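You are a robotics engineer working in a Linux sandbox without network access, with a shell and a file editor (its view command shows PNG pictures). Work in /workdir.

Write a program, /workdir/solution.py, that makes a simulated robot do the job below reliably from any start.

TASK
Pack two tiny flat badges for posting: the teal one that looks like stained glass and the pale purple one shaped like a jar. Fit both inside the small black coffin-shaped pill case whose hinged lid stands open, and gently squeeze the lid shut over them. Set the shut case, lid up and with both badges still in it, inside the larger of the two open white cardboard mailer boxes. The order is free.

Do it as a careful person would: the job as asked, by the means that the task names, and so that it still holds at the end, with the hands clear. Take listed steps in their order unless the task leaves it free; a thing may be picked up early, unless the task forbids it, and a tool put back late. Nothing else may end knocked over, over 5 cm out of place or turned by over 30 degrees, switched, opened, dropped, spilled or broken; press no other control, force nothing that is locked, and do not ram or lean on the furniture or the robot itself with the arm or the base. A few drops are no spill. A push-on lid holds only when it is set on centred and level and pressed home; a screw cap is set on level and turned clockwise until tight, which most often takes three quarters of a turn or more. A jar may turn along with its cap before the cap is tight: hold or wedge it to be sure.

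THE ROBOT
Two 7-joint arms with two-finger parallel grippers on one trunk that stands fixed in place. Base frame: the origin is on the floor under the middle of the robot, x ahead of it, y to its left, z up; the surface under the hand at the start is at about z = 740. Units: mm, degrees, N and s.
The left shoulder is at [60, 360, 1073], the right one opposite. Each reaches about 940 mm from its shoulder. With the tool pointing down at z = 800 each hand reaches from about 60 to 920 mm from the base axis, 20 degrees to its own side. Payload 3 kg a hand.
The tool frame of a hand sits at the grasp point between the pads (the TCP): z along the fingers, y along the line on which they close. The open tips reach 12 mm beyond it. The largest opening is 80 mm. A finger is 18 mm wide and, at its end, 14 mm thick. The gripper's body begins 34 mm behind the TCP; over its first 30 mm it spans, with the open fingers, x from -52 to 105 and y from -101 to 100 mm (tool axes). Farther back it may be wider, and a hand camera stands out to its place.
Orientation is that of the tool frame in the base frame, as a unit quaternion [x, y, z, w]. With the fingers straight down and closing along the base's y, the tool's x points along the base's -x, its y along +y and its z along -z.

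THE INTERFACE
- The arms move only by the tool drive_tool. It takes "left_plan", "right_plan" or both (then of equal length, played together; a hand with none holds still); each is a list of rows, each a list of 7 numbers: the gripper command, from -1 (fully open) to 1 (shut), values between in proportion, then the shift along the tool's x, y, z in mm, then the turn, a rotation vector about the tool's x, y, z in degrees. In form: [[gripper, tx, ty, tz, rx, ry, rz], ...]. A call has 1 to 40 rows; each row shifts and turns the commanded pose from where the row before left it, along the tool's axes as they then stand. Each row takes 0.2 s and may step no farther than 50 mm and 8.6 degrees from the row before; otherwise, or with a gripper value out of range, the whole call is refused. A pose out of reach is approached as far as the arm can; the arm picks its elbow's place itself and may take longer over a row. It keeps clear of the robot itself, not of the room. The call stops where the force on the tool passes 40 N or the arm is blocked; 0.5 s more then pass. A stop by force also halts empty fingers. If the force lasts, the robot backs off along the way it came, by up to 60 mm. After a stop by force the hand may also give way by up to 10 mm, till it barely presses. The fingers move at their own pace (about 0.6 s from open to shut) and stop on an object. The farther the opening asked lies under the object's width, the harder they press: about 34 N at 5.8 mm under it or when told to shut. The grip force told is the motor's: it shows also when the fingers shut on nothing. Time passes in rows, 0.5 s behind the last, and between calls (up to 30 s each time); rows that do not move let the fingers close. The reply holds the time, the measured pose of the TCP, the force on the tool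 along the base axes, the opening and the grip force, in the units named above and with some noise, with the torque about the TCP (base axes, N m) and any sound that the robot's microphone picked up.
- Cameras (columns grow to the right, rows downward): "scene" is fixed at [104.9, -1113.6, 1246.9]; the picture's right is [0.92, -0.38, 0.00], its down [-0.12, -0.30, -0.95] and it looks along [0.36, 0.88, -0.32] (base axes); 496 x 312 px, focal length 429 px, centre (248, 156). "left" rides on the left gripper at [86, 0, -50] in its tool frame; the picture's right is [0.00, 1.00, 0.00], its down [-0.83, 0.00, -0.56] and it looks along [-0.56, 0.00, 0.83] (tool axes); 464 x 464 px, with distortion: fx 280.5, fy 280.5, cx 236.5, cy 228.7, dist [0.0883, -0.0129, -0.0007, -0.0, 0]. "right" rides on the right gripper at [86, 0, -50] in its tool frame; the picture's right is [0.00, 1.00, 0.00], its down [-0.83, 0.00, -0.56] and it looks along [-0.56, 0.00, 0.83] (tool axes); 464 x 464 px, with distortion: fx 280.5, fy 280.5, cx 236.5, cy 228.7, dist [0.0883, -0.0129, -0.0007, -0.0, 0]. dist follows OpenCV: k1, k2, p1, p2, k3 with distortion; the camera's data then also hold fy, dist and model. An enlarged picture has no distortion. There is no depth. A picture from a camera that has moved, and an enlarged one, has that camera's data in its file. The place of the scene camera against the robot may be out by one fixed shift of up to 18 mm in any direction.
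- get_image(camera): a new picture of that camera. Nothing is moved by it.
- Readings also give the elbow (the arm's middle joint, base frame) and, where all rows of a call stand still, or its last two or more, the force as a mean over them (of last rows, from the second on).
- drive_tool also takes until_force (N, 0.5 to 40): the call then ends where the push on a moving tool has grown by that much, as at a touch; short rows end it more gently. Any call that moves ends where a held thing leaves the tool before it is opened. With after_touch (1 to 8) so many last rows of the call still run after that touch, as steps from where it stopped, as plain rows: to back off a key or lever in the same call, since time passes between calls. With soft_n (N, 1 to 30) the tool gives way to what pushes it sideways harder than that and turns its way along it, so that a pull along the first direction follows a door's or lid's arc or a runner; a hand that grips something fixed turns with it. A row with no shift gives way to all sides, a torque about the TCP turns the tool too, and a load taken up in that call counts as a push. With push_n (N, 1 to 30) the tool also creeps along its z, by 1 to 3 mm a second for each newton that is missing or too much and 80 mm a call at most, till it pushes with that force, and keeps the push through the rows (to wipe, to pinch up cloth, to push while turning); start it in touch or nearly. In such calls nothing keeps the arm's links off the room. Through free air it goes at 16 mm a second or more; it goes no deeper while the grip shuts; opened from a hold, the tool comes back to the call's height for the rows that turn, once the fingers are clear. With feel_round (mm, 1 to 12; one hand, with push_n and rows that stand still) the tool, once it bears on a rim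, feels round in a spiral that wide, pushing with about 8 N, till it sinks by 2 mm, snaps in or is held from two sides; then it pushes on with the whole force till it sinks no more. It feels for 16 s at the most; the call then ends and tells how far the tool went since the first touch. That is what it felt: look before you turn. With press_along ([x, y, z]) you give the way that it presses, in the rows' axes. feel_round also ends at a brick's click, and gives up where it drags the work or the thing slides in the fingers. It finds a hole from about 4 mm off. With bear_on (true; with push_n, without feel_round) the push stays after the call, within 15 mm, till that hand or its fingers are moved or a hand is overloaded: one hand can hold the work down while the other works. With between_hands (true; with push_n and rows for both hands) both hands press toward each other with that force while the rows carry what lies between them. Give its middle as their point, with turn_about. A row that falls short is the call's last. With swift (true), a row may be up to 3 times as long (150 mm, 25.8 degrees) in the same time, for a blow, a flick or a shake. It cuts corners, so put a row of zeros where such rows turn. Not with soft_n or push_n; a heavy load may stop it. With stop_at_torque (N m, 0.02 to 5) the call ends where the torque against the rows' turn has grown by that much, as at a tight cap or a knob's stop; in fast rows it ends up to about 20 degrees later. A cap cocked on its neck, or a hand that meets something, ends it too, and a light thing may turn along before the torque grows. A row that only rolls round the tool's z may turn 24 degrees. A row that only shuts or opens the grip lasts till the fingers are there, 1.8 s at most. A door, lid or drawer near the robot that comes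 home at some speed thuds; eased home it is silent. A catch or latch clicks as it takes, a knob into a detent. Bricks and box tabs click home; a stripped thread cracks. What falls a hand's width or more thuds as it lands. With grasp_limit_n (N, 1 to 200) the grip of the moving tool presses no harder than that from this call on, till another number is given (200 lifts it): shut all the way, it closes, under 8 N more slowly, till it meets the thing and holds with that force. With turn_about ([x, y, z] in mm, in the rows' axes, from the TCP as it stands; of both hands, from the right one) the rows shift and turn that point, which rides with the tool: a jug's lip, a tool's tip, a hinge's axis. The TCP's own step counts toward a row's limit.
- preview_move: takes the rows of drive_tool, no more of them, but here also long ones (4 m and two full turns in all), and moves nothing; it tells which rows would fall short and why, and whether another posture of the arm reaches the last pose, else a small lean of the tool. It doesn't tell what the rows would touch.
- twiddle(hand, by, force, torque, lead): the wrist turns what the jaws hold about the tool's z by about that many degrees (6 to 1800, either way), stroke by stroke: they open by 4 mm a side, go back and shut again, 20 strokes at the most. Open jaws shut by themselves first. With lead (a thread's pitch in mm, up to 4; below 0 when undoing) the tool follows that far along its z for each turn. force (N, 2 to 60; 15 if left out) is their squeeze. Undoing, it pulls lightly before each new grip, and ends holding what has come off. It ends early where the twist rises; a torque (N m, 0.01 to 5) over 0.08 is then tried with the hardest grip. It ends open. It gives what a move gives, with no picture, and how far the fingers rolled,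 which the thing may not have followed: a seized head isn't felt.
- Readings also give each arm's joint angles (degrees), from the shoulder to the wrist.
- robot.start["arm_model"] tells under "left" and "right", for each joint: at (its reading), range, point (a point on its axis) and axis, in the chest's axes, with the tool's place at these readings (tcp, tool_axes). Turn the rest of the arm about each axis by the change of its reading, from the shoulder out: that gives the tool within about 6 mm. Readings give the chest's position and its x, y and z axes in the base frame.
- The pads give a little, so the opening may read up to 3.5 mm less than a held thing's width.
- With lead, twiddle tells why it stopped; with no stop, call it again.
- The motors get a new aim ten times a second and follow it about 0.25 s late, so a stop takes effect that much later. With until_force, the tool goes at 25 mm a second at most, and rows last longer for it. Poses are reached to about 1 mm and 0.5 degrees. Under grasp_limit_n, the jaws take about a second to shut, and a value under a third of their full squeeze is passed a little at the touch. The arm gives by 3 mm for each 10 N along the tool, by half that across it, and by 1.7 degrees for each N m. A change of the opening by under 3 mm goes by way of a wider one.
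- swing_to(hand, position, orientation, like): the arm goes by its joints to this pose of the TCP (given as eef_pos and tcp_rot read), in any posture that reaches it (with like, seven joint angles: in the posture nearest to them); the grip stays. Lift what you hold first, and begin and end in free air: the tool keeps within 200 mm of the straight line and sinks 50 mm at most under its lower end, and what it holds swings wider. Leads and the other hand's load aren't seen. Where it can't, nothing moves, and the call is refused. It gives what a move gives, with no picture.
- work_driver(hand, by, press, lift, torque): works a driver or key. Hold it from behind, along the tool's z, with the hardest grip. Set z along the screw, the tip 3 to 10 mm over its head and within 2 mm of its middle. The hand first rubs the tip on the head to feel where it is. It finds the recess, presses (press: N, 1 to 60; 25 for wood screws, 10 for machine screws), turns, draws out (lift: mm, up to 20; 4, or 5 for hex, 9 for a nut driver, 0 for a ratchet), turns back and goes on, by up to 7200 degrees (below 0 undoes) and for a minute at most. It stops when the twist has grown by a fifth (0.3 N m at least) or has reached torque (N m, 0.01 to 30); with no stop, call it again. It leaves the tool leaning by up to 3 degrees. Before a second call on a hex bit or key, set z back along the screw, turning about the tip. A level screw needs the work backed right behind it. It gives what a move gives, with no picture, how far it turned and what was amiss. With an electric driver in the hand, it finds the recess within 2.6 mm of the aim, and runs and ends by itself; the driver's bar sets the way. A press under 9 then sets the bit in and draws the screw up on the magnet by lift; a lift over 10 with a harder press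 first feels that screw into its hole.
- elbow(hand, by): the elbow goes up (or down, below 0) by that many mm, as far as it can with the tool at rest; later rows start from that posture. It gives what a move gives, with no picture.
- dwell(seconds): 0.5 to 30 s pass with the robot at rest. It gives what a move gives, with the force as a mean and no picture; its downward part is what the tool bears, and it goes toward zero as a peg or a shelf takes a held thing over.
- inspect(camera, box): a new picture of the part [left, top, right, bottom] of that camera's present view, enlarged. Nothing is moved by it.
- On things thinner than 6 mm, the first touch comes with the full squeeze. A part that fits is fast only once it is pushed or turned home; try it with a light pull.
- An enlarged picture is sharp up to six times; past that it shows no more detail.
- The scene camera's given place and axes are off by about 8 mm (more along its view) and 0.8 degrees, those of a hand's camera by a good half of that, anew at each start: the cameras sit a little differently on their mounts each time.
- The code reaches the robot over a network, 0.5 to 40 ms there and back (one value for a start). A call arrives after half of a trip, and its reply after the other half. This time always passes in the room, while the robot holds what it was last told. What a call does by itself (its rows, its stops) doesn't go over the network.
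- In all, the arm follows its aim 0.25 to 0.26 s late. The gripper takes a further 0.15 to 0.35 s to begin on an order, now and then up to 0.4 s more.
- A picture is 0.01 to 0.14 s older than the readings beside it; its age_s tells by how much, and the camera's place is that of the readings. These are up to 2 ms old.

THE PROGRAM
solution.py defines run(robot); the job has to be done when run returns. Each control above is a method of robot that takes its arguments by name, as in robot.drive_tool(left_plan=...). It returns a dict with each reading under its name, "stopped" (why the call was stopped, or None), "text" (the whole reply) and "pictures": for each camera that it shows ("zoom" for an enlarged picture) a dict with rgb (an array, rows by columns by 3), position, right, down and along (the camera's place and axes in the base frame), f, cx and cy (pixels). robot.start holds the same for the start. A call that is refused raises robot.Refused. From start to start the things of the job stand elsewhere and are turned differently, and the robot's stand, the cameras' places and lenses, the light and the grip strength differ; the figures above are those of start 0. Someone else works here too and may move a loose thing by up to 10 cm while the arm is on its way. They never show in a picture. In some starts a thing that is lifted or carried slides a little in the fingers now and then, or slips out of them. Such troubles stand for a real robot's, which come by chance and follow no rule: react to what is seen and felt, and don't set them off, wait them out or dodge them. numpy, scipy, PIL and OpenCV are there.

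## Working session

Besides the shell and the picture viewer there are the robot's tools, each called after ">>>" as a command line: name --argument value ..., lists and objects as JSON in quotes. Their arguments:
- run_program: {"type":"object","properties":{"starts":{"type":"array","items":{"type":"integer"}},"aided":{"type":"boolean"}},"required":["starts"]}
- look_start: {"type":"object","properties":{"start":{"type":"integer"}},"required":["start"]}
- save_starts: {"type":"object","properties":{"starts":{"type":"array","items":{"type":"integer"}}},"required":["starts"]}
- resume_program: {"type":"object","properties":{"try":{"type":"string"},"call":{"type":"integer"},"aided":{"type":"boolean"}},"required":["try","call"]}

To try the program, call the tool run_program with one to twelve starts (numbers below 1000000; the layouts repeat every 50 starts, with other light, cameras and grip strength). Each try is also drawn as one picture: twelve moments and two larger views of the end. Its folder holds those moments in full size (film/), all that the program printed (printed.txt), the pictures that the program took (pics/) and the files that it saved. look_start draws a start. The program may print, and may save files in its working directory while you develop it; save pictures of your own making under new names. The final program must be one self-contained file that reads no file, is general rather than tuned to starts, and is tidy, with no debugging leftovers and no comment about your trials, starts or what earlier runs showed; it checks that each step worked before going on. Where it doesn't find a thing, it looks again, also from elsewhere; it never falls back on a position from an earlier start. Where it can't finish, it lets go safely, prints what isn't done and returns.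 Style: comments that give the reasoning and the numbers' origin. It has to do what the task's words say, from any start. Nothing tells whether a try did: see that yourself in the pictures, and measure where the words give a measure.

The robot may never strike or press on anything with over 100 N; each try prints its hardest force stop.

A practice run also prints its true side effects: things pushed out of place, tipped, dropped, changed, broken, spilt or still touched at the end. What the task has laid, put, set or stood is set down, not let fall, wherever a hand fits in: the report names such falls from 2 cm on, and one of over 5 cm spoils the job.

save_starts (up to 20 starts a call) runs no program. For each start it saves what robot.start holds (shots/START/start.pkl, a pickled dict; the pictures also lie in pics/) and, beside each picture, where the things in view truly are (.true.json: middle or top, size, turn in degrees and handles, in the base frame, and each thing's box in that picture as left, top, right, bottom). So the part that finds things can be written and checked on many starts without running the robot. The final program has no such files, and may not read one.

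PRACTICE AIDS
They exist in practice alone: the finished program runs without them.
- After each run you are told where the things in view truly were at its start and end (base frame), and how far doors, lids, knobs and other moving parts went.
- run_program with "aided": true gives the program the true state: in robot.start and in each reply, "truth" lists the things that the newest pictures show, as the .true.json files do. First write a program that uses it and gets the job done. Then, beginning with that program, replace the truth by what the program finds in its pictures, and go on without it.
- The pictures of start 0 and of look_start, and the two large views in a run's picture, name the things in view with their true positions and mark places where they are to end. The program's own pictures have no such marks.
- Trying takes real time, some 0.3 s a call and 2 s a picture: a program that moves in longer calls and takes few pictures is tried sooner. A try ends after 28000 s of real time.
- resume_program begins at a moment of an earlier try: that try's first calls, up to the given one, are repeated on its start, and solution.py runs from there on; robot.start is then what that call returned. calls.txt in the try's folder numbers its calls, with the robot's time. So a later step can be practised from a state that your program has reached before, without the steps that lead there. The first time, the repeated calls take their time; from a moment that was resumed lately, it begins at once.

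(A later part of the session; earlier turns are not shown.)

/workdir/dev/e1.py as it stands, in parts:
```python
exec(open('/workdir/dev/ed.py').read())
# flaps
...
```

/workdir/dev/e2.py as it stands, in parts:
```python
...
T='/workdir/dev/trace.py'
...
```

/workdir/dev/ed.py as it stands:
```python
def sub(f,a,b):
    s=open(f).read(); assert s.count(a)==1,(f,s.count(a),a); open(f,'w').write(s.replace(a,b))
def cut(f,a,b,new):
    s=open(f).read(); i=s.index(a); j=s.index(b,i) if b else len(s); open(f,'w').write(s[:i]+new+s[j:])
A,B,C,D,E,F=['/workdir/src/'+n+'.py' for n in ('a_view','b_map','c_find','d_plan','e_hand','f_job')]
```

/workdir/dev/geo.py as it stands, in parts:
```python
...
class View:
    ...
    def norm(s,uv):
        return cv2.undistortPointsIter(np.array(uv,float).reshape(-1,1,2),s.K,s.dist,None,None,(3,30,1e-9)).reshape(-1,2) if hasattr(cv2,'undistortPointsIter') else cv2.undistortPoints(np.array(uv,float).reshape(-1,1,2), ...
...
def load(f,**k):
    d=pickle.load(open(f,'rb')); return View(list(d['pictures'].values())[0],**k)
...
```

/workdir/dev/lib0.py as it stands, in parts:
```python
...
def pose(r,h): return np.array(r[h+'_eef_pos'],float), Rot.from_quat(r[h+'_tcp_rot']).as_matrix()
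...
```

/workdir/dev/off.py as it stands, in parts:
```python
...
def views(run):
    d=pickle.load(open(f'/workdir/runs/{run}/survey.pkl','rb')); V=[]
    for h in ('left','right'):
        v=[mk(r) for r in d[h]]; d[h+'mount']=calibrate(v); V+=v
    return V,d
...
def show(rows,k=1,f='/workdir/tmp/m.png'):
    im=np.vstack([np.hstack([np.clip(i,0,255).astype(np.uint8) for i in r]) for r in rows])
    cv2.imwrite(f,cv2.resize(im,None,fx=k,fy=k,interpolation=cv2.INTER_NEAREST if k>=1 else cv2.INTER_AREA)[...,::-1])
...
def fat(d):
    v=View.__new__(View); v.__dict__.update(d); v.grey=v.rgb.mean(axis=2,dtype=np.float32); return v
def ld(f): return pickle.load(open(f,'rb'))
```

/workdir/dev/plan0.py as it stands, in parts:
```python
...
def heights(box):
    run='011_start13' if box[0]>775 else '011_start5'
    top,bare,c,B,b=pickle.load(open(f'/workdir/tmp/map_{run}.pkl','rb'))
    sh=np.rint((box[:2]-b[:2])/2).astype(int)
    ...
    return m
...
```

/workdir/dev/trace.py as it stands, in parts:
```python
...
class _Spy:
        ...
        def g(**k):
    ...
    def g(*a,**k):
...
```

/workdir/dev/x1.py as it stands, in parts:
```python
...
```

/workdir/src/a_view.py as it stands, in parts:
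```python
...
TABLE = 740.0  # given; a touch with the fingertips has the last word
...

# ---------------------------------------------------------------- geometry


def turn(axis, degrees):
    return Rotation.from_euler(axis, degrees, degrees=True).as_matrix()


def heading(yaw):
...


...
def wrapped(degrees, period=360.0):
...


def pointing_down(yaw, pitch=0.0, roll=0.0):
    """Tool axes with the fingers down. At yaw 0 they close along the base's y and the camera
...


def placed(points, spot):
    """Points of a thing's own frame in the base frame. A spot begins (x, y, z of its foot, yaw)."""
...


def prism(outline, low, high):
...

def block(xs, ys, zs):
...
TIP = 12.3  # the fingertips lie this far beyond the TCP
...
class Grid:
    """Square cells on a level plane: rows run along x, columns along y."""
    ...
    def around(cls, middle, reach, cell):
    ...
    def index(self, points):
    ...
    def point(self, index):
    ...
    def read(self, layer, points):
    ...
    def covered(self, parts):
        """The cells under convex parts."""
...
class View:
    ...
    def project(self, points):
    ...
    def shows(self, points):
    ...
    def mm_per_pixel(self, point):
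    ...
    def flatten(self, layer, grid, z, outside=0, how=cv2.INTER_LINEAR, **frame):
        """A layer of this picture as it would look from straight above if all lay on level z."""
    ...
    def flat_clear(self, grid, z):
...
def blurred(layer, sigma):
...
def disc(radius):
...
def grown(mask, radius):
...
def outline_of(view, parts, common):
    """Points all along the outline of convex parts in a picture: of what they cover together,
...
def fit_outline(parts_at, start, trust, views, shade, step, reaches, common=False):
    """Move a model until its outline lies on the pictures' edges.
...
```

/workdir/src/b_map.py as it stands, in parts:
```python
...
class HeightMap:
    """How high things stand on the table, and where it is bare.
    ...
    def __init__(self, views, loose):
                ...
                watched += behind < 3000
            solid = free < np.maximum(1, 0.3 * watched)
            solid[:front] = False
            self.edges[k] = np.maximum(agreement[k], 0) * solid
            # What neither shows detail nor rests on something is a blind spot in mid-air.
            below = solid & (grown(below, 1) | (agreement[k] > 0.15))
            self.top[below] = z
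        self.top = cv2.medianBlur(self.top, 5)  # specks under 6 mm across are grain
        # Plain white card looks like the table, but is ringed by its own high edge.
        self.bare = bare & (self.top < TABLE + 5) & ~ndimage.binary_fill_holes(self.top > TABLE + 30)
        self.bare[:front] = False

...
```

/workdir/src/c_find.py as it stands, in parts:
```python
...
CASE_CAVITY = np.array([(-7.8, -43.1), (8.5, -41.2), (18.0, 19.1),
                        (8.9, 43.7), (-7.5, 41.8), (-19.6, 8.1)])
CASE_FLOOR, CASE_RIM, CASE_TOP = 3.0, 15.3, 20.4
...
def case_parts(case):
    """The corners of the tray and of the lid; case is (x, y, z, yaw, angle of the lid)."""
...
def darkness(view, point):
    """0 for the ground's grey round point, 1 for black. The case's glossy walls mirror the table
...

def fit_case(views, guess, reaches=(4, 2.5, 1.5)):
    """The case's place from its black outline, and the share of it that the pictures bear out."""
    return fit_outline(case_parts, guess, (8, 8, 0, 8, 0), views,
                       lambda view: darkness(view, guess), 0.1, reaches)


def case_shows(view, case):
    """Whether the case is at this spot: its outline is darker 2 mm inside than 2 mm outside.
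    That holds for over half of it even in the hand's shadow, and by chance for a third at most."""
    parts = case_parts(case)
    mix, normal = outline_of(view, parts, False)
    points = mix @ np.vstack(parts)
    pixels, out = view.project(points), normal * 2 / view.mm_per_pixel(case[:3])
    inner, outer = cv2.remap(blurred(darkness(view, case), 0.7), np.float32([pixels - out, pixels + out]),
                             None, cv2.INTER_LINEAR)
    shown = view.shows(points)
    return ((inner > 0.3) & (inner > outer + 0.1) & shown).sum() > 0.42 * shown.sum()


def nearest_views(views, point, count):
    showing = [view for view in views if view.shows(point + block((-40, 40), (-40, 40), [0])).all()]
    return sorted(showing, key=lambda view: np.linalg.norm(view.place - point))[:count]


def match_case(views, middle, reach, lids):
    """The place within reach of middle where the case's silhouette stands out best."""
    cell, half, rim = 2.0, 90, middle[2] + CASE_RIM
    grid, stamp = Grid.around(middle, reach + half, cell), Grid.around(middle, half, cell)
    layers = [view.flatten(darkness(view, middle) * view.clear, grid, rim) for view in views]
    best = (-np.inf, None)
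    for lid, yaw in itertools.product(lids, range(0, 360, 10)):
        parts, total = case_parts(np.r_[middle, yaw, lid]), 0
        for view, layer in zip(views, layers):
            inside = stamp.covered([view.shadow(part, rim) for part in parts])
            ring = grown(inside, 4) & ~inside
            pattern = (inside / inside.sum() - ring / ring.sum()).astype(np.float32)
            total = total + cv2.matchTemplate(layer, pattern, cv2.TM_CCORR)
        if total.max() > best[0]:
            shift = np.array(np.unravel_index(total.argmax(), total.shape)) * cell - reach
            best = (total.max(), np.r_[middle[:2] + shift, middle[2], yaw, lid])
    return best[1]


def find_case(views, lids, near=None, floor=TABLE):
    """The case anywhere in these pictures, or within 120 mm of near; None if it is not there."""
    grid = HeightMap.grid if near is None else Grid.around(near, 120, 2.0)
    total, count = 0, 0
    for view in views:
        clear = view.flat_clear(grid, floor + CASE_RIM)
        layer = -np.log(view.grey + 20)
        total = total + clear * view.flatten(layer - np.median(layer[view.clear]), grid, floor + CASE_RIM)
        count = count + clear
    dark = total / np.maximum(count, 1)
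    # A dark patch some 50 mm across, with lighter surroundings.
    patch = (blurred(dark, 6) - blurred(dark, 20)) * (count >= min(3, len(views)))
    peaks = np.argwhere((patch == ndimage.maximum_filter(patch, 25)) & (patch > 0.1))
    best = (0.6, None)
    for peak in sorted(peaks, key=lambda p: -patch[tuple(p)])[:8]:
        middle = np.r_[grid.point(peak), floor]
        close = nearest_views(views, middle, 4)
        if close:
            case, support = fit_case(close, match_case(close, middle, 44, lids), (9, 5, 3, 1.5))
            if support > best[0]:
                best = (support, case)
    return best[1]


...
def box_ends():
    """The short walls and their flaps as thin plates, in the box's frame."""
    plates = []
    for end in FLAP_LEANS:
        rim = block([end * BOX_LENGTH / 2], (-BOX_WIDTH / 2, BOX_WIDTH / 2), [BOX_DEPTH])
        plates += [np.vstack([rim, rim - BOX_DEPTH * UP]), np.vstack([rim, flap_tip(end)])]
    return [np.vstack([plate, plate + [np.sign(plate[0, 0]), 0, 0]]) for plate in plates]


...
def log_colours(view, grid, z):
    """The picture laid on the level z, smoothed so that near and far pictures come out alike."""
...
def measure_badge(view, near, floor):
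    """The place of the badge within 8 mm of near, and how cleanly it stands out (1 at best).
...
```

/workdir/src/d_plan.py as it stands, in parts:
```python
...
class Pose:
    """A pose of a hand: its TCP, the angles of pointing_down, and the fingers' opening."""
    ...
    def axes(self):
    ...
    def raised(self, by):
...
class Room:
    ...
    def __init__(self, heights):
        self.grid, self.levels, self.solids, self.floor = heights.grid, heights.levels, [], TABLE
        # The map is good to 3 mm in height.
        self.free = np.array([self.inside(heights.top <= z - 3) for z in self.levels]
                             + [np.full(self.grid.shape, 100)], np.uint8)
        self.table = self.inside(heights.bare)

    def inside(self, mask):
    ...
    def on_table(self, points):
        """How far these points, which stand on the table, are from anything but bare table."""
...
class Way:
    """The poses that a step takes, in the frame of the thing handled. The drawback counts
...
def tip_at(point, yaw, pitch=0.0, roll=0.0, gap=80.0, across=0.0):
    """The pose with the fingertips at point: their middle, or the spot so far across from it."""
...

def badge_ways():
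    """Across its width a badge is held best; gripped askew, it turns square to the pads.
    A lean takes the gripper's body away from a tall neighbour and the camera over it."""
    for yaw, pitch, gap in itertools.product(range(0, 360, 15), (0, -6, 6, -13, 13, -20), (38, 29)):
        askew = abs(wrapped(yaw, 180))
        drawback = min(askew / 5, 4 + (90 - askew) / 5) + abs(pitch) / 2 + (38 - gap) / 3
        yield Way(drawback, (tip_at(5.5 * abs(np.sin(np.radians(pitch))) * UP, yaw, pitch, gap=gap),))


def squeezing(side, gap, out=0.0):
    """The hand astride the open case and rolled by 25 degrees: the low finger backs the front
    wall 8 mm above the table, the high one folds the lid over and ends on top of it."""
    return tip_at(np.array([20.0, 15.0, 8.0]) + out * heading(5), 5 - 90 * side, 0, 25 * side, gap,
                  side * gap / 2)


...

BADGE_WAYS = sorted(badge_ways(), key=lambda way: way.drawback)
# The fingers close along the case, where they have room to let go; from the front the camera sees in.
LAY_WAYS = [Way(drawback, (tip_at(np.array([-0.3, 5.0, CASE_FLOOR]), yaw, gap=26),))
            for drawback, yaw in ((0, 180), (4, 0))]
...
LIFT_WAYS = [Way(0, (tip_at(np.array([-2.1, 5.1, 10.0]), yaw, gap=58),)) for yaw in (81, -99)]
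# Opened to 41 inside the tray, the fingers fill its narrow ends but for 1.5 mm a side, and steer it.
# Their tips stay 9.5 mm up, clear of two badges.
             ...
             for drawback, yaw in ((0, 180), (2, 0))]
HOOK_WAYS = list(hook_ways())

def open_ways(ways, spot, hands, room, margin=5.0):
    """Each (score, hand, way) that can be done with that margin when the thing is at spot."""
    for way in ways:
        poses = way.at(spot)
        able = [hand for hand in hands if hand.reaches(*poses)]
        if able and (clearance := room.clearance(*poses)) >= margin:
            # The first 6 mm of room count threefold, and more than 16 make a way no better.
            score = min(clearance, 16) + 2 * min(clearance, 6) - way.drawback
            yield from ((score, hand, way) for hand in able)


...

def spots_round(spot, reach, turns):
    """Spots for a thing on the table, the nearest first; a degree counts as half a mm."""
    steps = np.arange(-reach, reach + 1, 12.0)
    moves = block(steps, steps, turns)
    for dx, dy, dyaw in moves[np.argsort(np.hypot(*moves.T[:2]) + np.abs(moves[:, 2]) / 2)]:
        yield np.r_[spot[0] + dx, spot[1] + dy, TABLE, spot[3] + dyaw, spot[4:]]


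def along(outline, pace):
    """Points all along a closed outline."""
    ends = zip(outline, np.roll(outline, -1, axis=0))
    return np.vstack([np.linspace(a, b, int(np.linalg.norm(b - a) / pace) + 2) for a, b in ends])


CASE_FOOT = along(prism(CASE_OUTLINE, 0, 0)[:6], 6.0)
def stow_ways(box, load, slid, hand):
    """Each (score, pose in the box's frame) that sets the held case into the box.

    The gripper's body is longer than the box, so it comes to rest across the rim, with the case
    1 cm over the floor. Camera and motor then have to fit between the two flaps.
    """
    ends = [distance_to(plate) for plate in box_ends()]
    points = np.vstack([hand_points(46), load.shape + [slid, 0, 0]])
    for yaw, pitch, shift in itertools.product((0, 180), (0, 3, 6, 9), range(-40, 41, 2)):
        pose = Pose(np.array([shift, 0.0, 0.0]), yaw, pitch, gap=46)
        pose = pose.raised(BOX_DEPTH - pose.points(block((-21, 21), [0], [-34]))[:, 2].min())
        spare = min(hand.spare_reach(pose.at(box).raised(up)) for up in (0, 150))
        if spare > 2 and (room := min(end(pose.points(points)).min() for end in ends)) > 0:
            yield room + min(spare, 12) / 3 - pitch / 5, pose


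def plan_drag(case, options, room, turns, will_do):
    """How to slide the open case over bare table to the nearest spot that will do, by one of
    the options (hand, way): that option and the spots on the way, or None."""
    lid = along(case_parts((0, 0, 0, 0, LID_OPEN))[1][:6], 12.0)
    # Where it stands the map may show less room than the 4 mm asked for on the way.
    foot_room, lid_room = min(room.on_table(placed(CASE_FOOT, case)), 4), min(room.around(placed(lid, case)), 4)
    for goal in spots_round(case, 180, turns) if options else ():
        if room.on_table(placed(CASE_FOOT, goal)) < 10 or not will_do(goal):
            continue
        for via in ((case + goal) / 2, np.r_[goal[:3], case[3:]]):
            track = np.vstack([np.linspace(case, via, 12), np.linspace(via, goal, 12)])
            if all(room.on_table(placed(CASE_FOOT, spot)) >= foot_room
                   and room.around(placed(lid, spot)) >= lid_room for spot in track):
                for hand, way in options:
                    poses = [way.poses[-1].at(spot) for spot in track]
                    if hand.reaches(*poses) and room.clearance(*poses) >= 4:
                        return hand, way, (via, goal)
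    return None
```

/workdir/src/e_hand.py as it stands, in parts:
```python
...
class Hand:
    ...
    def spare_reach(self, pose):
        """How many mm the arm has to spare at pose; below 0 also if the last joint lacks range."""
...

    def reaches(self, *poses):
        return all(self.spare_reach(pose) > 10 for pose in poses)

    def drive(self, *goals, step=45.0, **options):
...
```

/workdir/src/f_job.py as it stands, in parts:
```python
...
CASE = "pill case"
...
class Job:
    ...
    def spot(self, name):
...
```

View /workdir/tmp/m.png

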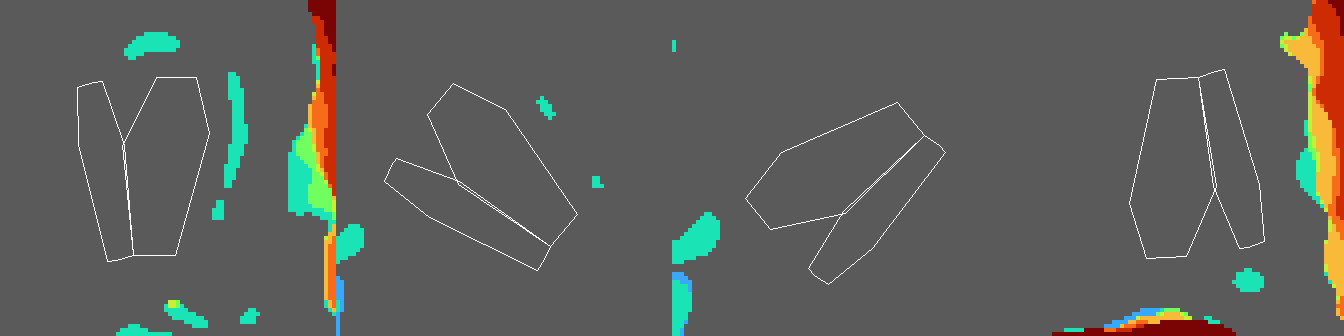

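```bash
cd /workdir && cat > /tmp/p.py <<'E'
exec(open('/workdir/dev/ed.py').read())
sub(A,'''    return Rotation.from_euler(axis, degrees, degrees=True).as_matrix()
''','''    return cv2.Rodrigues(np.radians(degrees) * np.eye(3)["xyz".index(axis)])[0]
''')
cut(C,'def case_shows(','def nearest_views','''def case_shows(views, case):
    """The share of the case's outline at this spot that is darker 2 mm inside than 2 mm outside.
    It is over a half where the case is, even in the hand's shadow, and by chance a third at most."""
    parts, darker, count = case_parts(case), 0, 0
    for view in views:
        mix, normal = outline_of(view, parts, False)
        points = mix @ np.vstack(parts)
        pixels, out = view.project(points), normal * 2 / view.mm_per_pixel(case[:3])
        inner, outer = cv2.remap(blurred(darkness(view, case), 0.7), np.float32([pixels - out, pixels + out]),
                                 None, cv2.INTER_LINEAR)
        shown = view.shows(points)
        darker += np.sum((inner > 0.3) & (inner > outer + 0.1) & shown)
        count += max(shown.sum(), len(points) / 3)
    return darker / count


''')
E
python /tmp/p.py; cat > dev/y4.py <<'E'
exec(open('/workdir/dev/off.py').read())
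fs=sorted(glob.glob('/workdir/runs/01[34]*/*_sight.pkl'))
part=int(sys.argv[1]); out=[]
for f in fs[part::2]:
    name,vs,near,r,t=ld(f)
    if name!=CASE or not t: continue
    V=[fat(v) for v in vs]; near=near.copy(); near[4]=0 if near[4]<30 else 115
    yaw=t[1]-6.6; true=np.r_[np.array(t[0][:2])-0.9*heading(yaw)[:2],740,yaw,near[4]]
    if np.linalg.norm(V[0].tcp[:2]-true[:2])>200 and len(V)==1: continue
    rows=[]
    cands=[fit_case(V,near)]
    close=V
    cands.append(fit_case(close,match_case(close,near[:3],100,[near[4]]),(9,5,3,1.5)))
    for c,s in cands:
        rows.append((np.linalg.norm(c[:2]-true[:2]),abs(wrapped(c[3]-true[3])),s,case_shows(V,c)))
    out.append((f[14:],len(V),V[0].tcp[2],near[4],rows))
pickle.dump(out,open(f'/workdir/tmp/y4_{part}.pkl','wb'))
E
time (python dev/y4.py 0 & python dev/y4.py 1; wait); python - <<'E'
import pickle,numpy as np
o=pickle.load(open('/workdir/tmp/y4_0.pkl','rb'))+pickle.load(open('/workdir/tmp/y4_1.pkl','rb'))
o=[x for x in o if x[2]>800]
print(len(o))
for n in (1,3):
  R=np.array([r for x in o if x[1]==n for r in x[4]]); g=(R[:,0]<3.5)&(R[:,1]<4)
  print(n,'good',g.sum(),np.percentile(R[g,2],[0,5,25,50]).round(2),np.percentile(R[g,3],[0,5,25,50]).round(2),'err',np.percentile(R[g,0],[50,90,100]).round(1))
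  print('bad',(~g).sum(),R[~g][np.argsort(-R[~g,3])][:10].round(2))
for x in o:
  b=max(x[4],key=lambda r:r[3])
  if b[0]>3.5 or b[1]>4: print(x[:4],np.round(x[4],2).tolist())
E
```

```text
234
1 good 396 [0.37 0.57 0.68 0.84] [0.56 0.71 0.89 0.93] err [0.9 1.5 3.2]
bad 32 [[  3.97   0.68   0.52   0.96]
 [  2.31   4.26   0.39   0.78]
 [  3.61   0.71   0.72   0.78]
 [  3.61   0.72   0.72   0.78]
 [  4.38   7.36   0.31   0.7 ]
 [  7.04   6.38   0.29   0.6 ]
 [  7.64  10.74   0.23   0.49]
 [  2.98 164.09   0.3    0.48]
 [  5.32  15.76   0.18   0.47]
 [ 16.63   0.18   0.31   0.46]]
3 good 36 [0.26 0.42 0.79 0.85] [0.56 0.75 0.87 0.94] err [0.9 1.7 3.2]
bad 4 [[1.292e+01 3.200e-01 3.500e-01 6.000e-01]
 [1.473e+01 3.800e-01 2.800e-01 5.300e-01]
 [6.664e+01 2.388e+01 3.000e-02 4.000e-02]
 [8.810e+01 1.060e+00 0.000e+00 0.000e+00]]
('014_start21/128_sight.pkl', 1, np.float64(839.8), np.float64(0.0)) [[1.39, 0.05, 0.86, 0.87], [3.97, 0.68, 0.52, 0.96]]
('014_start16/209_sight.pkl', 1, np.float64(839.0), np.float64(0.0)) [[3.61, 0.71, 0.72, 0.78], [3.61, 0.72, 0.72, 0.78]]
real	0m11.200s
user	0m20.311s
sys	0m0.566s
```

```bash
cd /workdir && cat > /tmp/p.py <<'E'
exec(open('/workdir/dev/ed.py').read())
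cut(C,'def fit_case(','def case_shows','')
sub(C,'def nearest_views','''def fit_case(views, guess, reaches=(4, 2.5, 1.5)):
    """The case's place from its black outline, and how well the pictures bear it out: over 0.55
    in poor light and over 0.8 in good, but under 0.5 for an outline that is 5 mm off or more."""
    case, support = fit_outline(case_parts, guess, (8, 8, 0, 8, 0), views,
                                lambda view: darkness(view, guess), 0.1, reaches)
    return case, (support + case_shows(views, case)) / 2


def nearest_views''')
E
python /tmp/p.py; cat > dev/y5.py <<'E'
exec(open('/workdir/dev/off.py').read())
_f=fit_case; got=[]
def fit_case(*a):
    r=_f(*a); got.append(r); return r
for run in sys.argv[1:]:
    V,d=views(run); case=ld(f'/workdir/tmp/sv_{run}.pkl')[2]
    for lid in (115,0):
        got.clear(); find_case(V,[lid])
        print(run,lid,[(round(s,2),'own' if np.linalg.norm(c[:2]-case[:2])<40 else tuple(c[:2].round())) for c,s in sorted(got,key=lambda g:-g[1])[:3]])
E
(python dev/y5.py 008_start0 008_start12 008_start13 008_start16 008_start17  > tmp/a.txt &  python dev/y5.py 008_start29 008_start34 008_start39 008_start4 011_start5 > tmp/b.txt; wait); cat tmp/a.txt tmp/b.txt | sed 's/np.float64//g; s/  */ /g'
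```

```text
008_start0 115 [((0.8), 'own'), ((0.33), ((384.0), (381.0))), ((0.31), ((884.0), (-233.0)))]
008_start0 0 [((0.5), 'own'), ((0.46), ((382.0), (379.0))), ((0.44), ((611.0), (-498.0)))]
008_start12 115 [((0.93), 'own'), ((0.53), ((967.0), (-457.0))), ((0.41), ((931.0), (-213.0)))]
008_start12 0 [((0.61), 'own'), ((0.57), ((963.0), (-457.0))), ((0.48), ((562.0), (230.0)))]
008_start13 115 [((0.86), 'own'), ((0.51), ((970.0), (-451.0))), ((0.41), ((489.0), (380.0)))]
008_start13 0 [((0.72), 'own'), ((0.64), ((965.0), (-457.0))), ((0.52), ((489.0), (379.0)))]
008_start16 115 [((0.96), 'own'), ((0.29), ((937.0), (-235.0))), ((0.28), ((669.0), (358.0)))]
008_start16 0 [((0.67), 'own'), ((0.46), ((434.0), (378.0))), ((0.42), ((930.0), (-237.0)))]
008_start17 115 [((0.9), 'own'), ((0.48), ((966.0), (-451.0))), ((0.39), ((489.0), (380.0)))]
008_start17 0 [((0.61), 'own'), ((0.5), ((489.0), (380.0))), ((0.5), ((958.0), (-448.0)))]
008_start29 115 [((0.9), 'own'), ((0.39), ((387.0), (379.0))), ((0.32), ((885.0), (-235.0)))]
008_start29 0 [((0.61), 'own'), ((0.47), ((381.0), (380.0))), ((0.46), ((611.0), (-498.0)))]
008_start34 115 [((0.86), 'own'), ((0.34), ((438.0), (329.0))), ((0.34), ((935.0), (-283.0)))]
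008_start34 0 [((0.58), 'own'), ((0.48), ((438.0), (323.0))), ((0.46), ((928.0), (-285.0)))]
008_start39 115 [((0.94), 'own'), ((0.37), ((767.0), (383.0))), ((0.31), ((481.0), (338.0)))]
008_start39 0 [((0.66), 'own'), ((0.51), ((488.0), (325.0))), ((0.48), ((768.0), (382.0)))]
008_start4 115 [((0.84), 'own'), ((0.37), ((387.0), (380.0))), ((0.3), ((884.0), (-233.0)))]
008_start4 0 [((0.49), ((388.0), (376.0))), ((0.49), 'own'), ((0.46), ((612.0), (-497.0)))]
011_start5 115 [((0.96), 'own'), ((0.33), ((386.0), (377.0))), ((0.32), ((827.0), (-436.0)))]
011_start5 0 [((0.54), ((387.0), (381.0))), ((0.44), ((822.0), (-427.0))), ((0.42), 'own')]
```

```bash
cd /workdir && cat > dev/y6.py <<'E'
exec(open('/workdir/dev/off.py').read())
ims=[]; seen=set()
for f in sorted(glob.glob('/workdir/runs/01[234]*/*_slid.pkl')):
    a,b,shape=ld(f)
    if np.ptp(shape[:,2])>10: continue
    a=fat(a); key=tuple(a.tcp.round())
    if key in seen: continue
    seen.add(key)
    g=Grid((-24,-20),(24,20),0.25); im=a.flatten(a.rgb,g,TIP-2.3,axes=a.axes,origin=a.tcp)
    near=a.tcp+a.axes@shape.mean(axis=0); m,s=measure_badge(a,near,740.)
    t=(m[:3]-a.tcp)@a.axes
    for x,c in ((shape[:,0].mean(),(255,0,0)),(t[0],(0,255,0))):
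        for e in (-12,12):
            r=int(g.index([x+e,0])[0]); im[np.clip(r,0,191),(0 if c[0] else 120):(40 if c[0] else 160)]=c
    print(f[14:],shape[:,0].mean().round(1),t[:2].round(1),round(s,2),a.gap); ims.append(im)
ims+= [np.zeros_like(ims[0])]*(-len(ims)%8)
show([ims[i:i+8] for i in range(0,len(ims),8)])
E
python dev/y6.py
```

```text
012_start2/064_slid.pkl 0.2 [-0.5 -0.1] 0.73 23.3
012_start2/089_slid.pkl 0.4 [-0.5 -0.6] 0.73 22.8
012_start2/114_slid.pkl -0.3 [-1.8 -0.3] 0.72 22.8
013_start0/177_slid.pkl -0.5 [-1.3 -0.3] 0.83 19.0
013_start0/206_slid.pkl 0.2 [2.2 0.5] 0.26 21.6
013_start0/228_slid.pkl 0.5 [1.1 1.3] 0.73 15.9
013_start13/122_slid.pkl -0.8 [-0.7 -0.5] 0.81 18.4
013_start2/064_slid.pkl -0.3 [-1.5 -0.2] 0.73 23.2
013_start2/089_slid.pkl 0.1 [-0.8 -0.3] 0.74 23.2
013_start2/131_slid.pkl -0.4 [ 0.9 -0.2] 0.64 15.8
014_start13/095_slid.pkl -0.3 [-1.2 -0.7] 0.78 18.7
014_start13/119_slid.pkl 0.3 [4.8 0.8] 0.67 15.8
014_start16/145_slid.pkl -0.1 [-0.6 -0.2] 0.73 18.3
014_start16/180_slid.pkl 0.4 [ 1.2 -0.1] 0.72 15.7
014_start21/077_slid.pkl 1.8 [ 1.2 -1.3] 0.79 18.2
014_start21/099_slid.pkl 1.4 [ 4.2 -1.4] 0.58 16.1
014_start33/211_slid.pkl -0.4 [-1.5 -0.7] 0.85 18.4
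014_start33/233_slid.pkl -0.9 [-0.2  1.2] 0.67 15.9
014_start38/078_slid.pkl -0.4 [-1.9  1.6] 0.67 23.1
014_start38/118_slid.pkl 0.5 [ 0.6 -1.1] 0.57 18.4
014_start5/079_slid.pkl 0.3 [2.  0.8] 0.59 18.5
014_start5/106_slid.pkl -2.0 [-7.3 -0.9] 0.76 19.4
```

View /workdir/tmp/m.png

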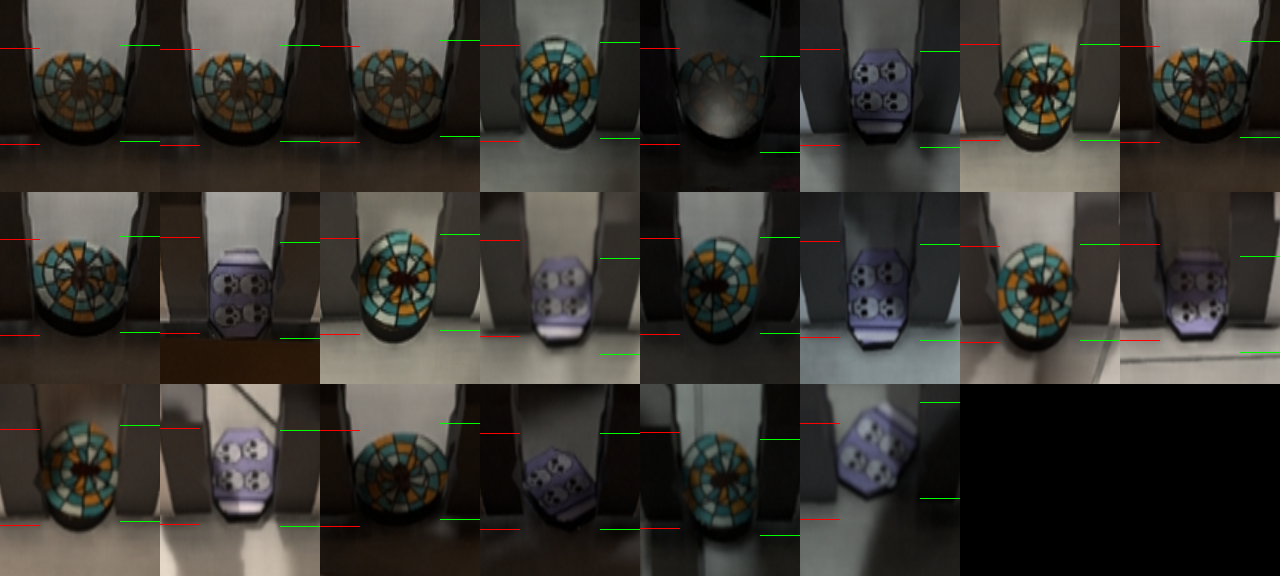

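```bash
cd /workdir && cat > dev/y6.py <<'E'
exec(open('/workdir/dev/off.py').read())
def seat(view):
    grid = Grid((-24, -5.5), (24, 5.5), 0.25)
    log = np.log(blurred(view.flatten(view.rgb, grid, TIP - 2.3, axes=view.axes, origin=view.tcp), 1.5) + 10)
    across = np.linalg.norm(log - cv2.blur(log, (15, 1)), axis=2).mean(axis=1)
    busy = np.clip(across / np.percentile(across, 80) * 3 - 1, 0, 1)
    xs = grid.point(np.arange(len(busy))[:, None] * [1, 0])[:, 0]
    return float(np.average(xs, weights=busy)), busy
ims=[]; seen=set()
for f in sorted(glob.glob('/workdir/runs/01[2-9]*/*_slid.pkl')):
    a,b,shape=ld(f)
    if np.ptp(shape[:,2])>10: continue
    a=fat(a); key=tuple(a.tcp.round())
    if key in seen: continue
    seen.add(key)
    g=Grid((-24,-20),(24,20),0.25); im=a.flatten(a.rgb,g,TIP-2.3,axes=a.axes,origin=a.tcp)
    x,busy=seat(a); r=int(g.index([x,0])[0]); im[r,:40]=(0,255,0); im[r,120:]=(0,255,0); im[:,:6]=busy[:,None,None]*255
    print(round(x,1),end=' '); ims.append(im)
ims+= [np.zeros_like(ims[0])]*(-len(ims)%8)
show([ims[i:i+8] for i in range(0,len(ims),8)])
E
python dev/y6.py
```

```text
-0.0 0.2 -0.6 -0.6 1.7 1.2 -0.1 -1.5 -1.0 4.2 -0.7 5.0 0.7 3.6 2.5 5.2 -0.7 -5.2 -1.3 3.6 3.4 -4.7 
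```

View /workdir/tmp/m.png

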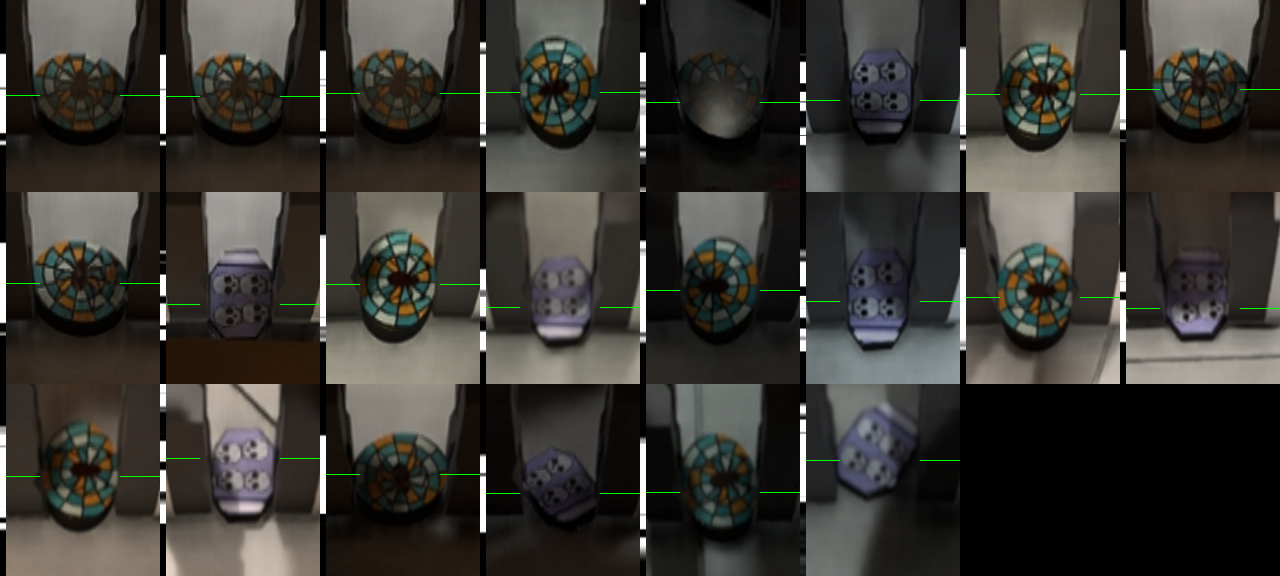

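```bash
cd /workdir && python - <<'E'
s=open('dev/y6.py').read()
i=s.index('def seat'); j=s.index('ims=[]')
s=s[:i]+'''def seat(view):
    grid = Grid((-24, -6), (24, 6), 0.25)
    log = np.log(blurred(view.flatten(view.rgb, grid, TIP - 2.3, axes=view.axes, origin=view.tcp), 2) + 10)
    # Light and shade differ from blue to yellow, but neither is green or purple.
    green = np.abs(log[..., 1] - (log[..., 0] + log[..., 2]) / 2 - np.median((log[..., 1] - (log[..., 0] + log[..., 2]) / 2)[np.r_[:24,-24:0]])).mean(axis=1)
    busy = np.clip(green / np.percentile(green, 80) * 3 - 1, 0, 1)
    xs = grid.point(np.arange(len(busy))[:, None] * [1, 0])[:, 0]
    return float(np.average(xs, weights=busy)), busy
'''+s[j:]
open('dev/y6.py','w').write(s)
E
python dev/y6.py
```

```text
0.8 0.5 -0.1 -1.6 4.9 -0.3 -1.4 -1.1 -1.0 4.9 -1.9 2.9 -0.1 1.3 1.1 1.2 -2.2 -1.5 -1.6 1.9 0.4 -7.1 
```

View /workdir/tmp/m.png

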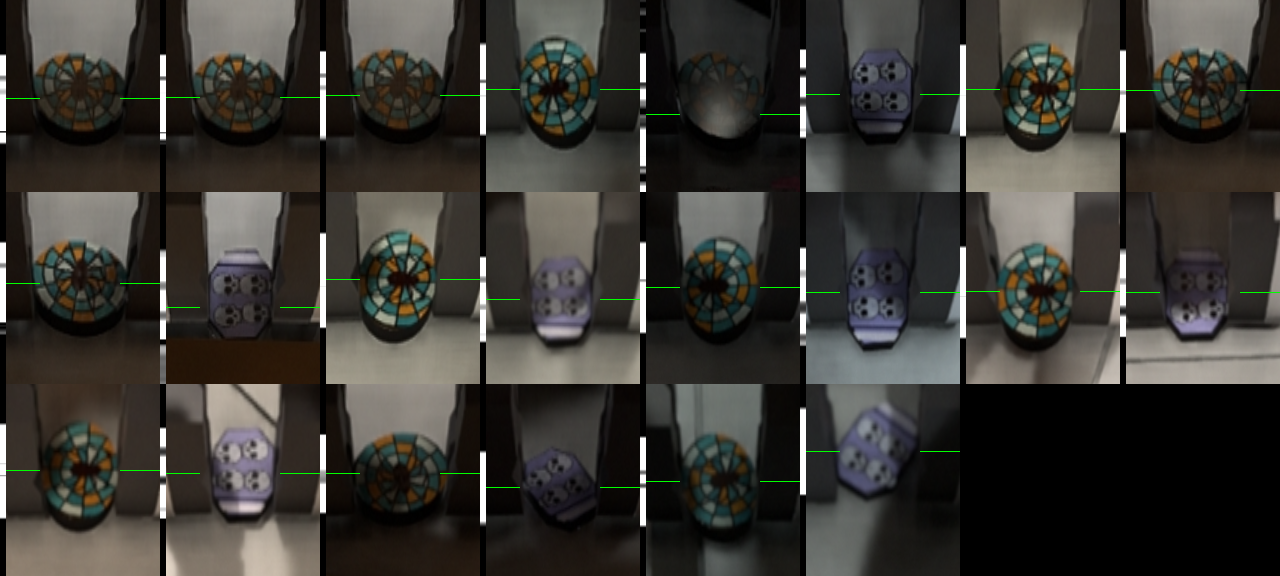

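```bash
cd /workdir && cat > /tmp/p.py <<'E'
exec(open('/workdir/dev/ed.py').read())
# --- map
sub(B,'''        # Plain white card looks like the table, but is ringed by its own high edge.
''','''        # So are thin low streaks within 36 mm of the parts looked through: the rims of their shadows.
        thick = ndimage.binary_opening(~bare | (self.top > TABLE + 5), disc(3))
        streaks = grown(grid.covered(loose), 18) & ~thick & (self.top < TABLE + 15)
        self.top[streaks], bare[streaks] = TABLE, True
        # Plain white card looks like the table, but is ringed by its own high edge.
''')
# --- case
cut(C,'def find_case(','    grid = HeightMap.grid if near','''def find_case(views, lids, near=None, floor=TABLE):
    """The likeliest place of the case, anywhere or within 120 mm of near, and its fit_case score."""
''')
cut(C,'    best = (0.6, None)\n','\n\n# -------','''    fits = [(None, 0.0)]
    for peak in sorted(peaks, key=lambda p: -patch[tuple(p)])[:8]:
        middle = np.r_[grid.point(peak), floor]
        if close := nearest_views(views, middle, 4):
            fits += [fit_case(close, match_case(close, middle, 44, lid), (9, 5, 3, 1.5)) for lid in lids]
    return max(fits, key=lambda fit: fit[1])
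''')
sub(C,'def match_case(views, middle, reach, lids):','def match_case(views, middle, reach, lid):')
sub(C,'    for lid, yaw in itertools.product(lids, range(0, 360, 10)):','    for yaw in range(0, 360, 10):')
# --- ways
cut(D,'def badge_ways():','def squeezing','''def badge_ways(pitches):
    """Across its width a badge is held best; gripped askew, it turns square to the pads.
    A lean takes the gripper's body away from a tall neighbour. The fingertips then stand on one
    edge, and only near that edge do they come down far enough to hold so thin a thing."""
    for yaw, pitch, gap in itertools.product(range(0, 360, 15), pitches, (38, 29)):
        askew = abs(wrapped(yaw, 180))
        drawback = min(askew / 5, 4 + (90 - askew) / 5) + abs(pitch) / 2 + (38 - gap) / 3
        axes = pointing_down(yaw, pitch)
        tcp = -axes @ [-7 * np.sign(pitch), 0, TIP]
        yield Way(drawback, (Pose(tcp, yaw, pitch, gap=gap),))


''')
sub(D,'BADGE_WAYS = sorted(badge_ways(), key=lambda way: way.drawback)\n','''BADGE_WAYS = list(badge_ways([0]))
LEANING_WAYS = list(badge_ways([-10, 10, -20, 20]))
''')
sub(D,'np.array([-0.3, 5.0, CASE_FLOOR])','np.array([-0.5, 5.0, CASE_FLOOR])')
cut(D,'# Opened to 41','HOOK_WAYS','''# Opened to 55 inside the tray, the fingers fill its narrow ends but for 4 mm each, and steer it.
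# Their tips stay 9.5 mm up, clear of two badges.
CAGE_WAYS = [Way(drawback, tuple(tip_at(np.array([0.6, 1.0, 9.5]), yaw, gap=gap) for gap in (20, 55)))
             for drawback, yaw in ((0, 180), (2, 0))]
''')
sub(D,'''        able = [hand for hand in hands if hand.reaches(*poses)]
''','''        able = [hand for hand in hands if hand.reaches(*poses, spare=5 + margin)]
''')
sub(E,'''    def reaches(self, *poses):
        return all(self.spare_reach(pose) > 10 for pose in poses)
''','''    def reaches(self, *poses, spare=7):
        return all(self.spare_reach(pose) > spare for pose in poses)
''')
cut(D,'def spots_round(','def along(','''def spots_round(spot, reach, turns, room, spare):
    """Spots on the table with spare mm of it bare all round, the nearest first; a degree of turn
    counts as half a mm."""
    steps = np.arange(-reach, reach + 1, 8.0)
    moves = block(steps, steps, turns)
    moves = moves[room.grid.read(room.table, spot[:2] + moves[:, :2]) > spare]
    for dx, dy, dyaw in moves[np.argsort(np.hypot(*moves.T[:2]) + np.abs(moves[:, 2]) / 2)]:
        yield np.r_[spot[0] + dx, spot[1] + dy, TABLE, spot[3] + dyaw, spot[4:]]


''')
sub(D,'''        if spare > 2 and (room := min(end(pose.points(points)).min() for end in ends)) > 0:
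            yield room + min(spare, 12) / 3 - pitch / 5, pose
''','''        descent = np.vstack([pose.raised(up).points(points) for up in range(0, 90, 9)])
        if spare > 2 and (room := min(end(descent).min() for end in ends)) > 0:
            yield room + min(spare, 12) / 3 - pitch / 5, pose
''')
sub(D,'range(-40, 41, 2)','range(-32, 33, 2)')
sub(D,'''    for goal in spots_round(case, 180, turns) if options else ():
        if room.on_table(placed(CASE_FOOT, goal)) < 10 or not will_do(goal):''','''    for goal in spots_round(case, 176, turns, room, 26) if options else ():
        if room.on_table(placed(CASE_FOOT, goal)) < 8 or not will_do(goal):''')
open(D,'a').write('''

def detour(room, start, end):
    """A corner for the way from start to end that keeps a load over low ground, where it can be
    picked up again if it slips: each mm over tall things counts tenfold."""
    def cost(via):
        legs = [np.linspace(a, b, 25) for a, b in ((start[:2], via), (via, end[:2]))]
        return sum(np.linalg.norm(leg[-1] - leg[0]) * (1 + 9 * np.mean(room.grid.read(room.low, leg) < 20))
                   for leg in legs)

    across = (end - start)[1::-1] * [1, -1]
    return min((start[:2] + ahead * (end - start)[:2] + aside * across for ahead in (0.5, 0.2, 0.35, 0.65, 0.8)
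                for aside in np.arange(-0.5, 0.51, 0.05)), key=cost)
''')
sub(D,'''        self.table = self.inside(heights.bare)
''','''        self.table, self.low = self.inside(heights.bare), self.inside(heights.top < TABLE + 30)
''')
E
python /tmp/p.py; python dev/x1.py | sed 's/np.float64//g'
cat > dev/y7.py <<'E'
exec(open('/workdir/dev/off.py').read())
# lies_in data: views of the open case, with what is in it by the log
import re
rows=[]
for d in sorted(glob.glob('/workdir/runs/01[3-9]*')):
    state=''
    L=open(d+'/log.txt').read().split('\n')
    for i,l in enumerate(L):
        m=re.match(r'\s*(\d+) sight pill case \[',l)
        if not m: continue
        if i+1<len(L) and 'lies_in True' in L[i+1]: state+='TJ'[min(len(state),1)]
        name,vs,near,r,t=ld(f'{d}/{int(m[1]):03d}_sight.pkl')
        if r is not None and r[4]>50:
            for v in vs:
                v=fat(v)
                if v.tcp[2]>800: rows.append((d[14:]+'/'+m[1],state,v,r))
pickle.dump([(a,b,{k:x for k,x in v.__dict__.items() if k!='grey'},r) for a,b,v,r in rows],open('/workdir/tmp/lies.pkl','wb')); print(len(rows))
E
python dev/y7.py
```

```text
0 (799.9, -110.6, 761, 47.9) [((6.4), (20.0), 0, 0, 5, 4, 5), ((5.7), (-24.0), 0, 0, 43, 43, 2)]
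0 (801, -160.5, 761, 47.7) [((11.5), (16.0), 0, 3, 13, 12, 8), ((10.3), (10.0), 0, 6, 9, 7, 9)]
0 (750, -111, 762, 47.7) [((14.1), (6.0), 0, 9, 36, 32, 12), ((12.5), (4.0), 0, 9, 38, 34, 10)]
1 (799.9, -110.6, 761, 47.9) [((6.4), (20.0), 0, 0, 5, 4, 5), ((6.0), (-30.0), 0, 0, 48, 48, 2)]
1 (801, -160.5, 761, 47.7) [((11.5), (16.0), 0, 3, 13, 12, 8), ((10.3), (10.0), 0, 6, 9, 7, 9)]
1 (750, -111, 762, 47.7) [((14.1), (6.0), 0, 9, 36, 32, 12), ((12.5), (4.0), 0, 9, 38, 34, 10)]
229
```

```bash
cd /workdir && cat > /tmp/p.py <<'E'
exec(open('/workdir/dev/ed.py').read())
sub(D,'''        descent = np.vstack([pose.raised(up).points(points) for up in range(0, 90, 9)])
        if spare > 2 and (room := min(end(descent).min() for end in ends)) > 0:''','''        if spare > 2 and (room := min(end(pose.points(points)).min() for end in ends)) > 0:''')
sub(C,'''    """The short walls and their flaps as thin plates, in the box's frame."""''','''    """The short walls and their flaps with the 80 mm behind them, in the box's frame."""''')
sub(C,'plate + [np.sign(plate[0, 0]), 0, 0]','plate + [80 * np.sign(plate[0, 0]), 0, 0]')
E
python /tmp/p.py; python dev/x1.py | sed 's/np.float64//g' | head -3
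cat > dev/y8.py <<'E'
exec(open('/workdir/dev/off.py').read())
def areas(case,view):
    grid, z = Grid.around(case, 70, 0.5), case[2] + CASE_FLOOR + 3
    colours, clear = log_colours(view, grid, z), view.flat_clear(grid, z)
    light = colours.mean(axis=2)
    colours -= np.median(colours[clear & (light >= np.median(light[clear]))], axis=0)
    tray = grid.covered([placed(prism(CASE_CAVITY, 0, 0), case)]) & clear
    red,green,blue=cv2.split(colours); light=colours.mean(axis=2)
    return [(tray&m).sum()/4 for m in ((green-red>0.2)&(light>-1.3)|(green-blue>0.2)&(red-green>.15)&(light>-1.3),(green-red>0.2)&(light>-1.3),(blue-green>0.06)&(light>-0.6),(blue-green>0.08)&(red-green>-.04)&(light>-0.9),(blue+red-2*green>0.1)&(blue>red)&(light>-0.9))]
R={}
for tag,state,v,r in ld('/workdir/tmp/lies.pkl'):
    v=fat(v); R.setdefault(state[:2],[]).append((tag,areas(r,v)))
for s,x in R.items():
    a=np.array([i[1] for i in x]); print(repr(s),len(a)); print(np.percentile(a,[0,5,25,50,95,100],axis=0).round().T)
    print([x[i][0] for i in np.argsort(a[:,4])[[0,1,-2,-1]]],[x[i][0] for i in np.argsort(a[:,1])[[0,1,-2,-1]]])
E
python dev/y8.py
```

```text
0 (799.9, -110.6, 761, 47.9) [((6.4), (20.0), 0, 0, 5, 4, 5), ((5.7), (22.0), 0, 0, 3, 3, 5)]
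0 (801, -160.5, 761, 47.7) [((11.5), (16.0), 0, 3, 13, 12, 8), ((10.3), (10.0), 0, 6, 9, 7, 9)]
0 (750, -111, 762, 47.7) [((14.1), (6.0), 0, 9, 36, 32, 12), ((12.5), (4.0), 0, 9, 38, 34, 10)]
'' 194
[[  0.   0.   0.   0.  13.  52.]
 [  0.   0.   0.   0.   0.   0.]
 [  0.   0.   0.   0.  45. 400.]
 [  0.   0.   0.   0.   0.   8.]
 [  0.   0.   0.   0.   0.   1.]]
['013_start0/51', '013_start0/64', '014_start16/116', '014_start16/74'] ['013_start0/51', '013_start0/64', '014_start8/771', '014_start8/781']
'T' 19
[[  0.  84. 161. 174. 193. 196.]
 [  0.  52. 102. 114. 136. 136.]
 [  0.   0.   0.   0. 104. 126.]
 [  0.   0.   0.   0.   0.   0.]
 [  0.   0.   0.   0.   0.   0.]]
['013_start0/212', '013_start0/226', '014_start5/85', '014_start5/104'] ['013_start0/226', '014_start13/117', '013_start2/129', '014_start13/101']
'TJ' 16
[[  0.   5.  14.  27.  47.  54.]
 [  0.   0.   7.  20.  33.  38.]
 [140. 153. 182. 254. 290. 294.]
 [144. 146. 179. 233. 282. 290.]
 [ 81. 119. 170. 196. 223. 224.]]
['013_start0/234', '014_start13/128', '014_start33/239', '014_start38/124'] ['013_start0/234', '014_start13/128', '013_start2/142', '013_start0/237']
```

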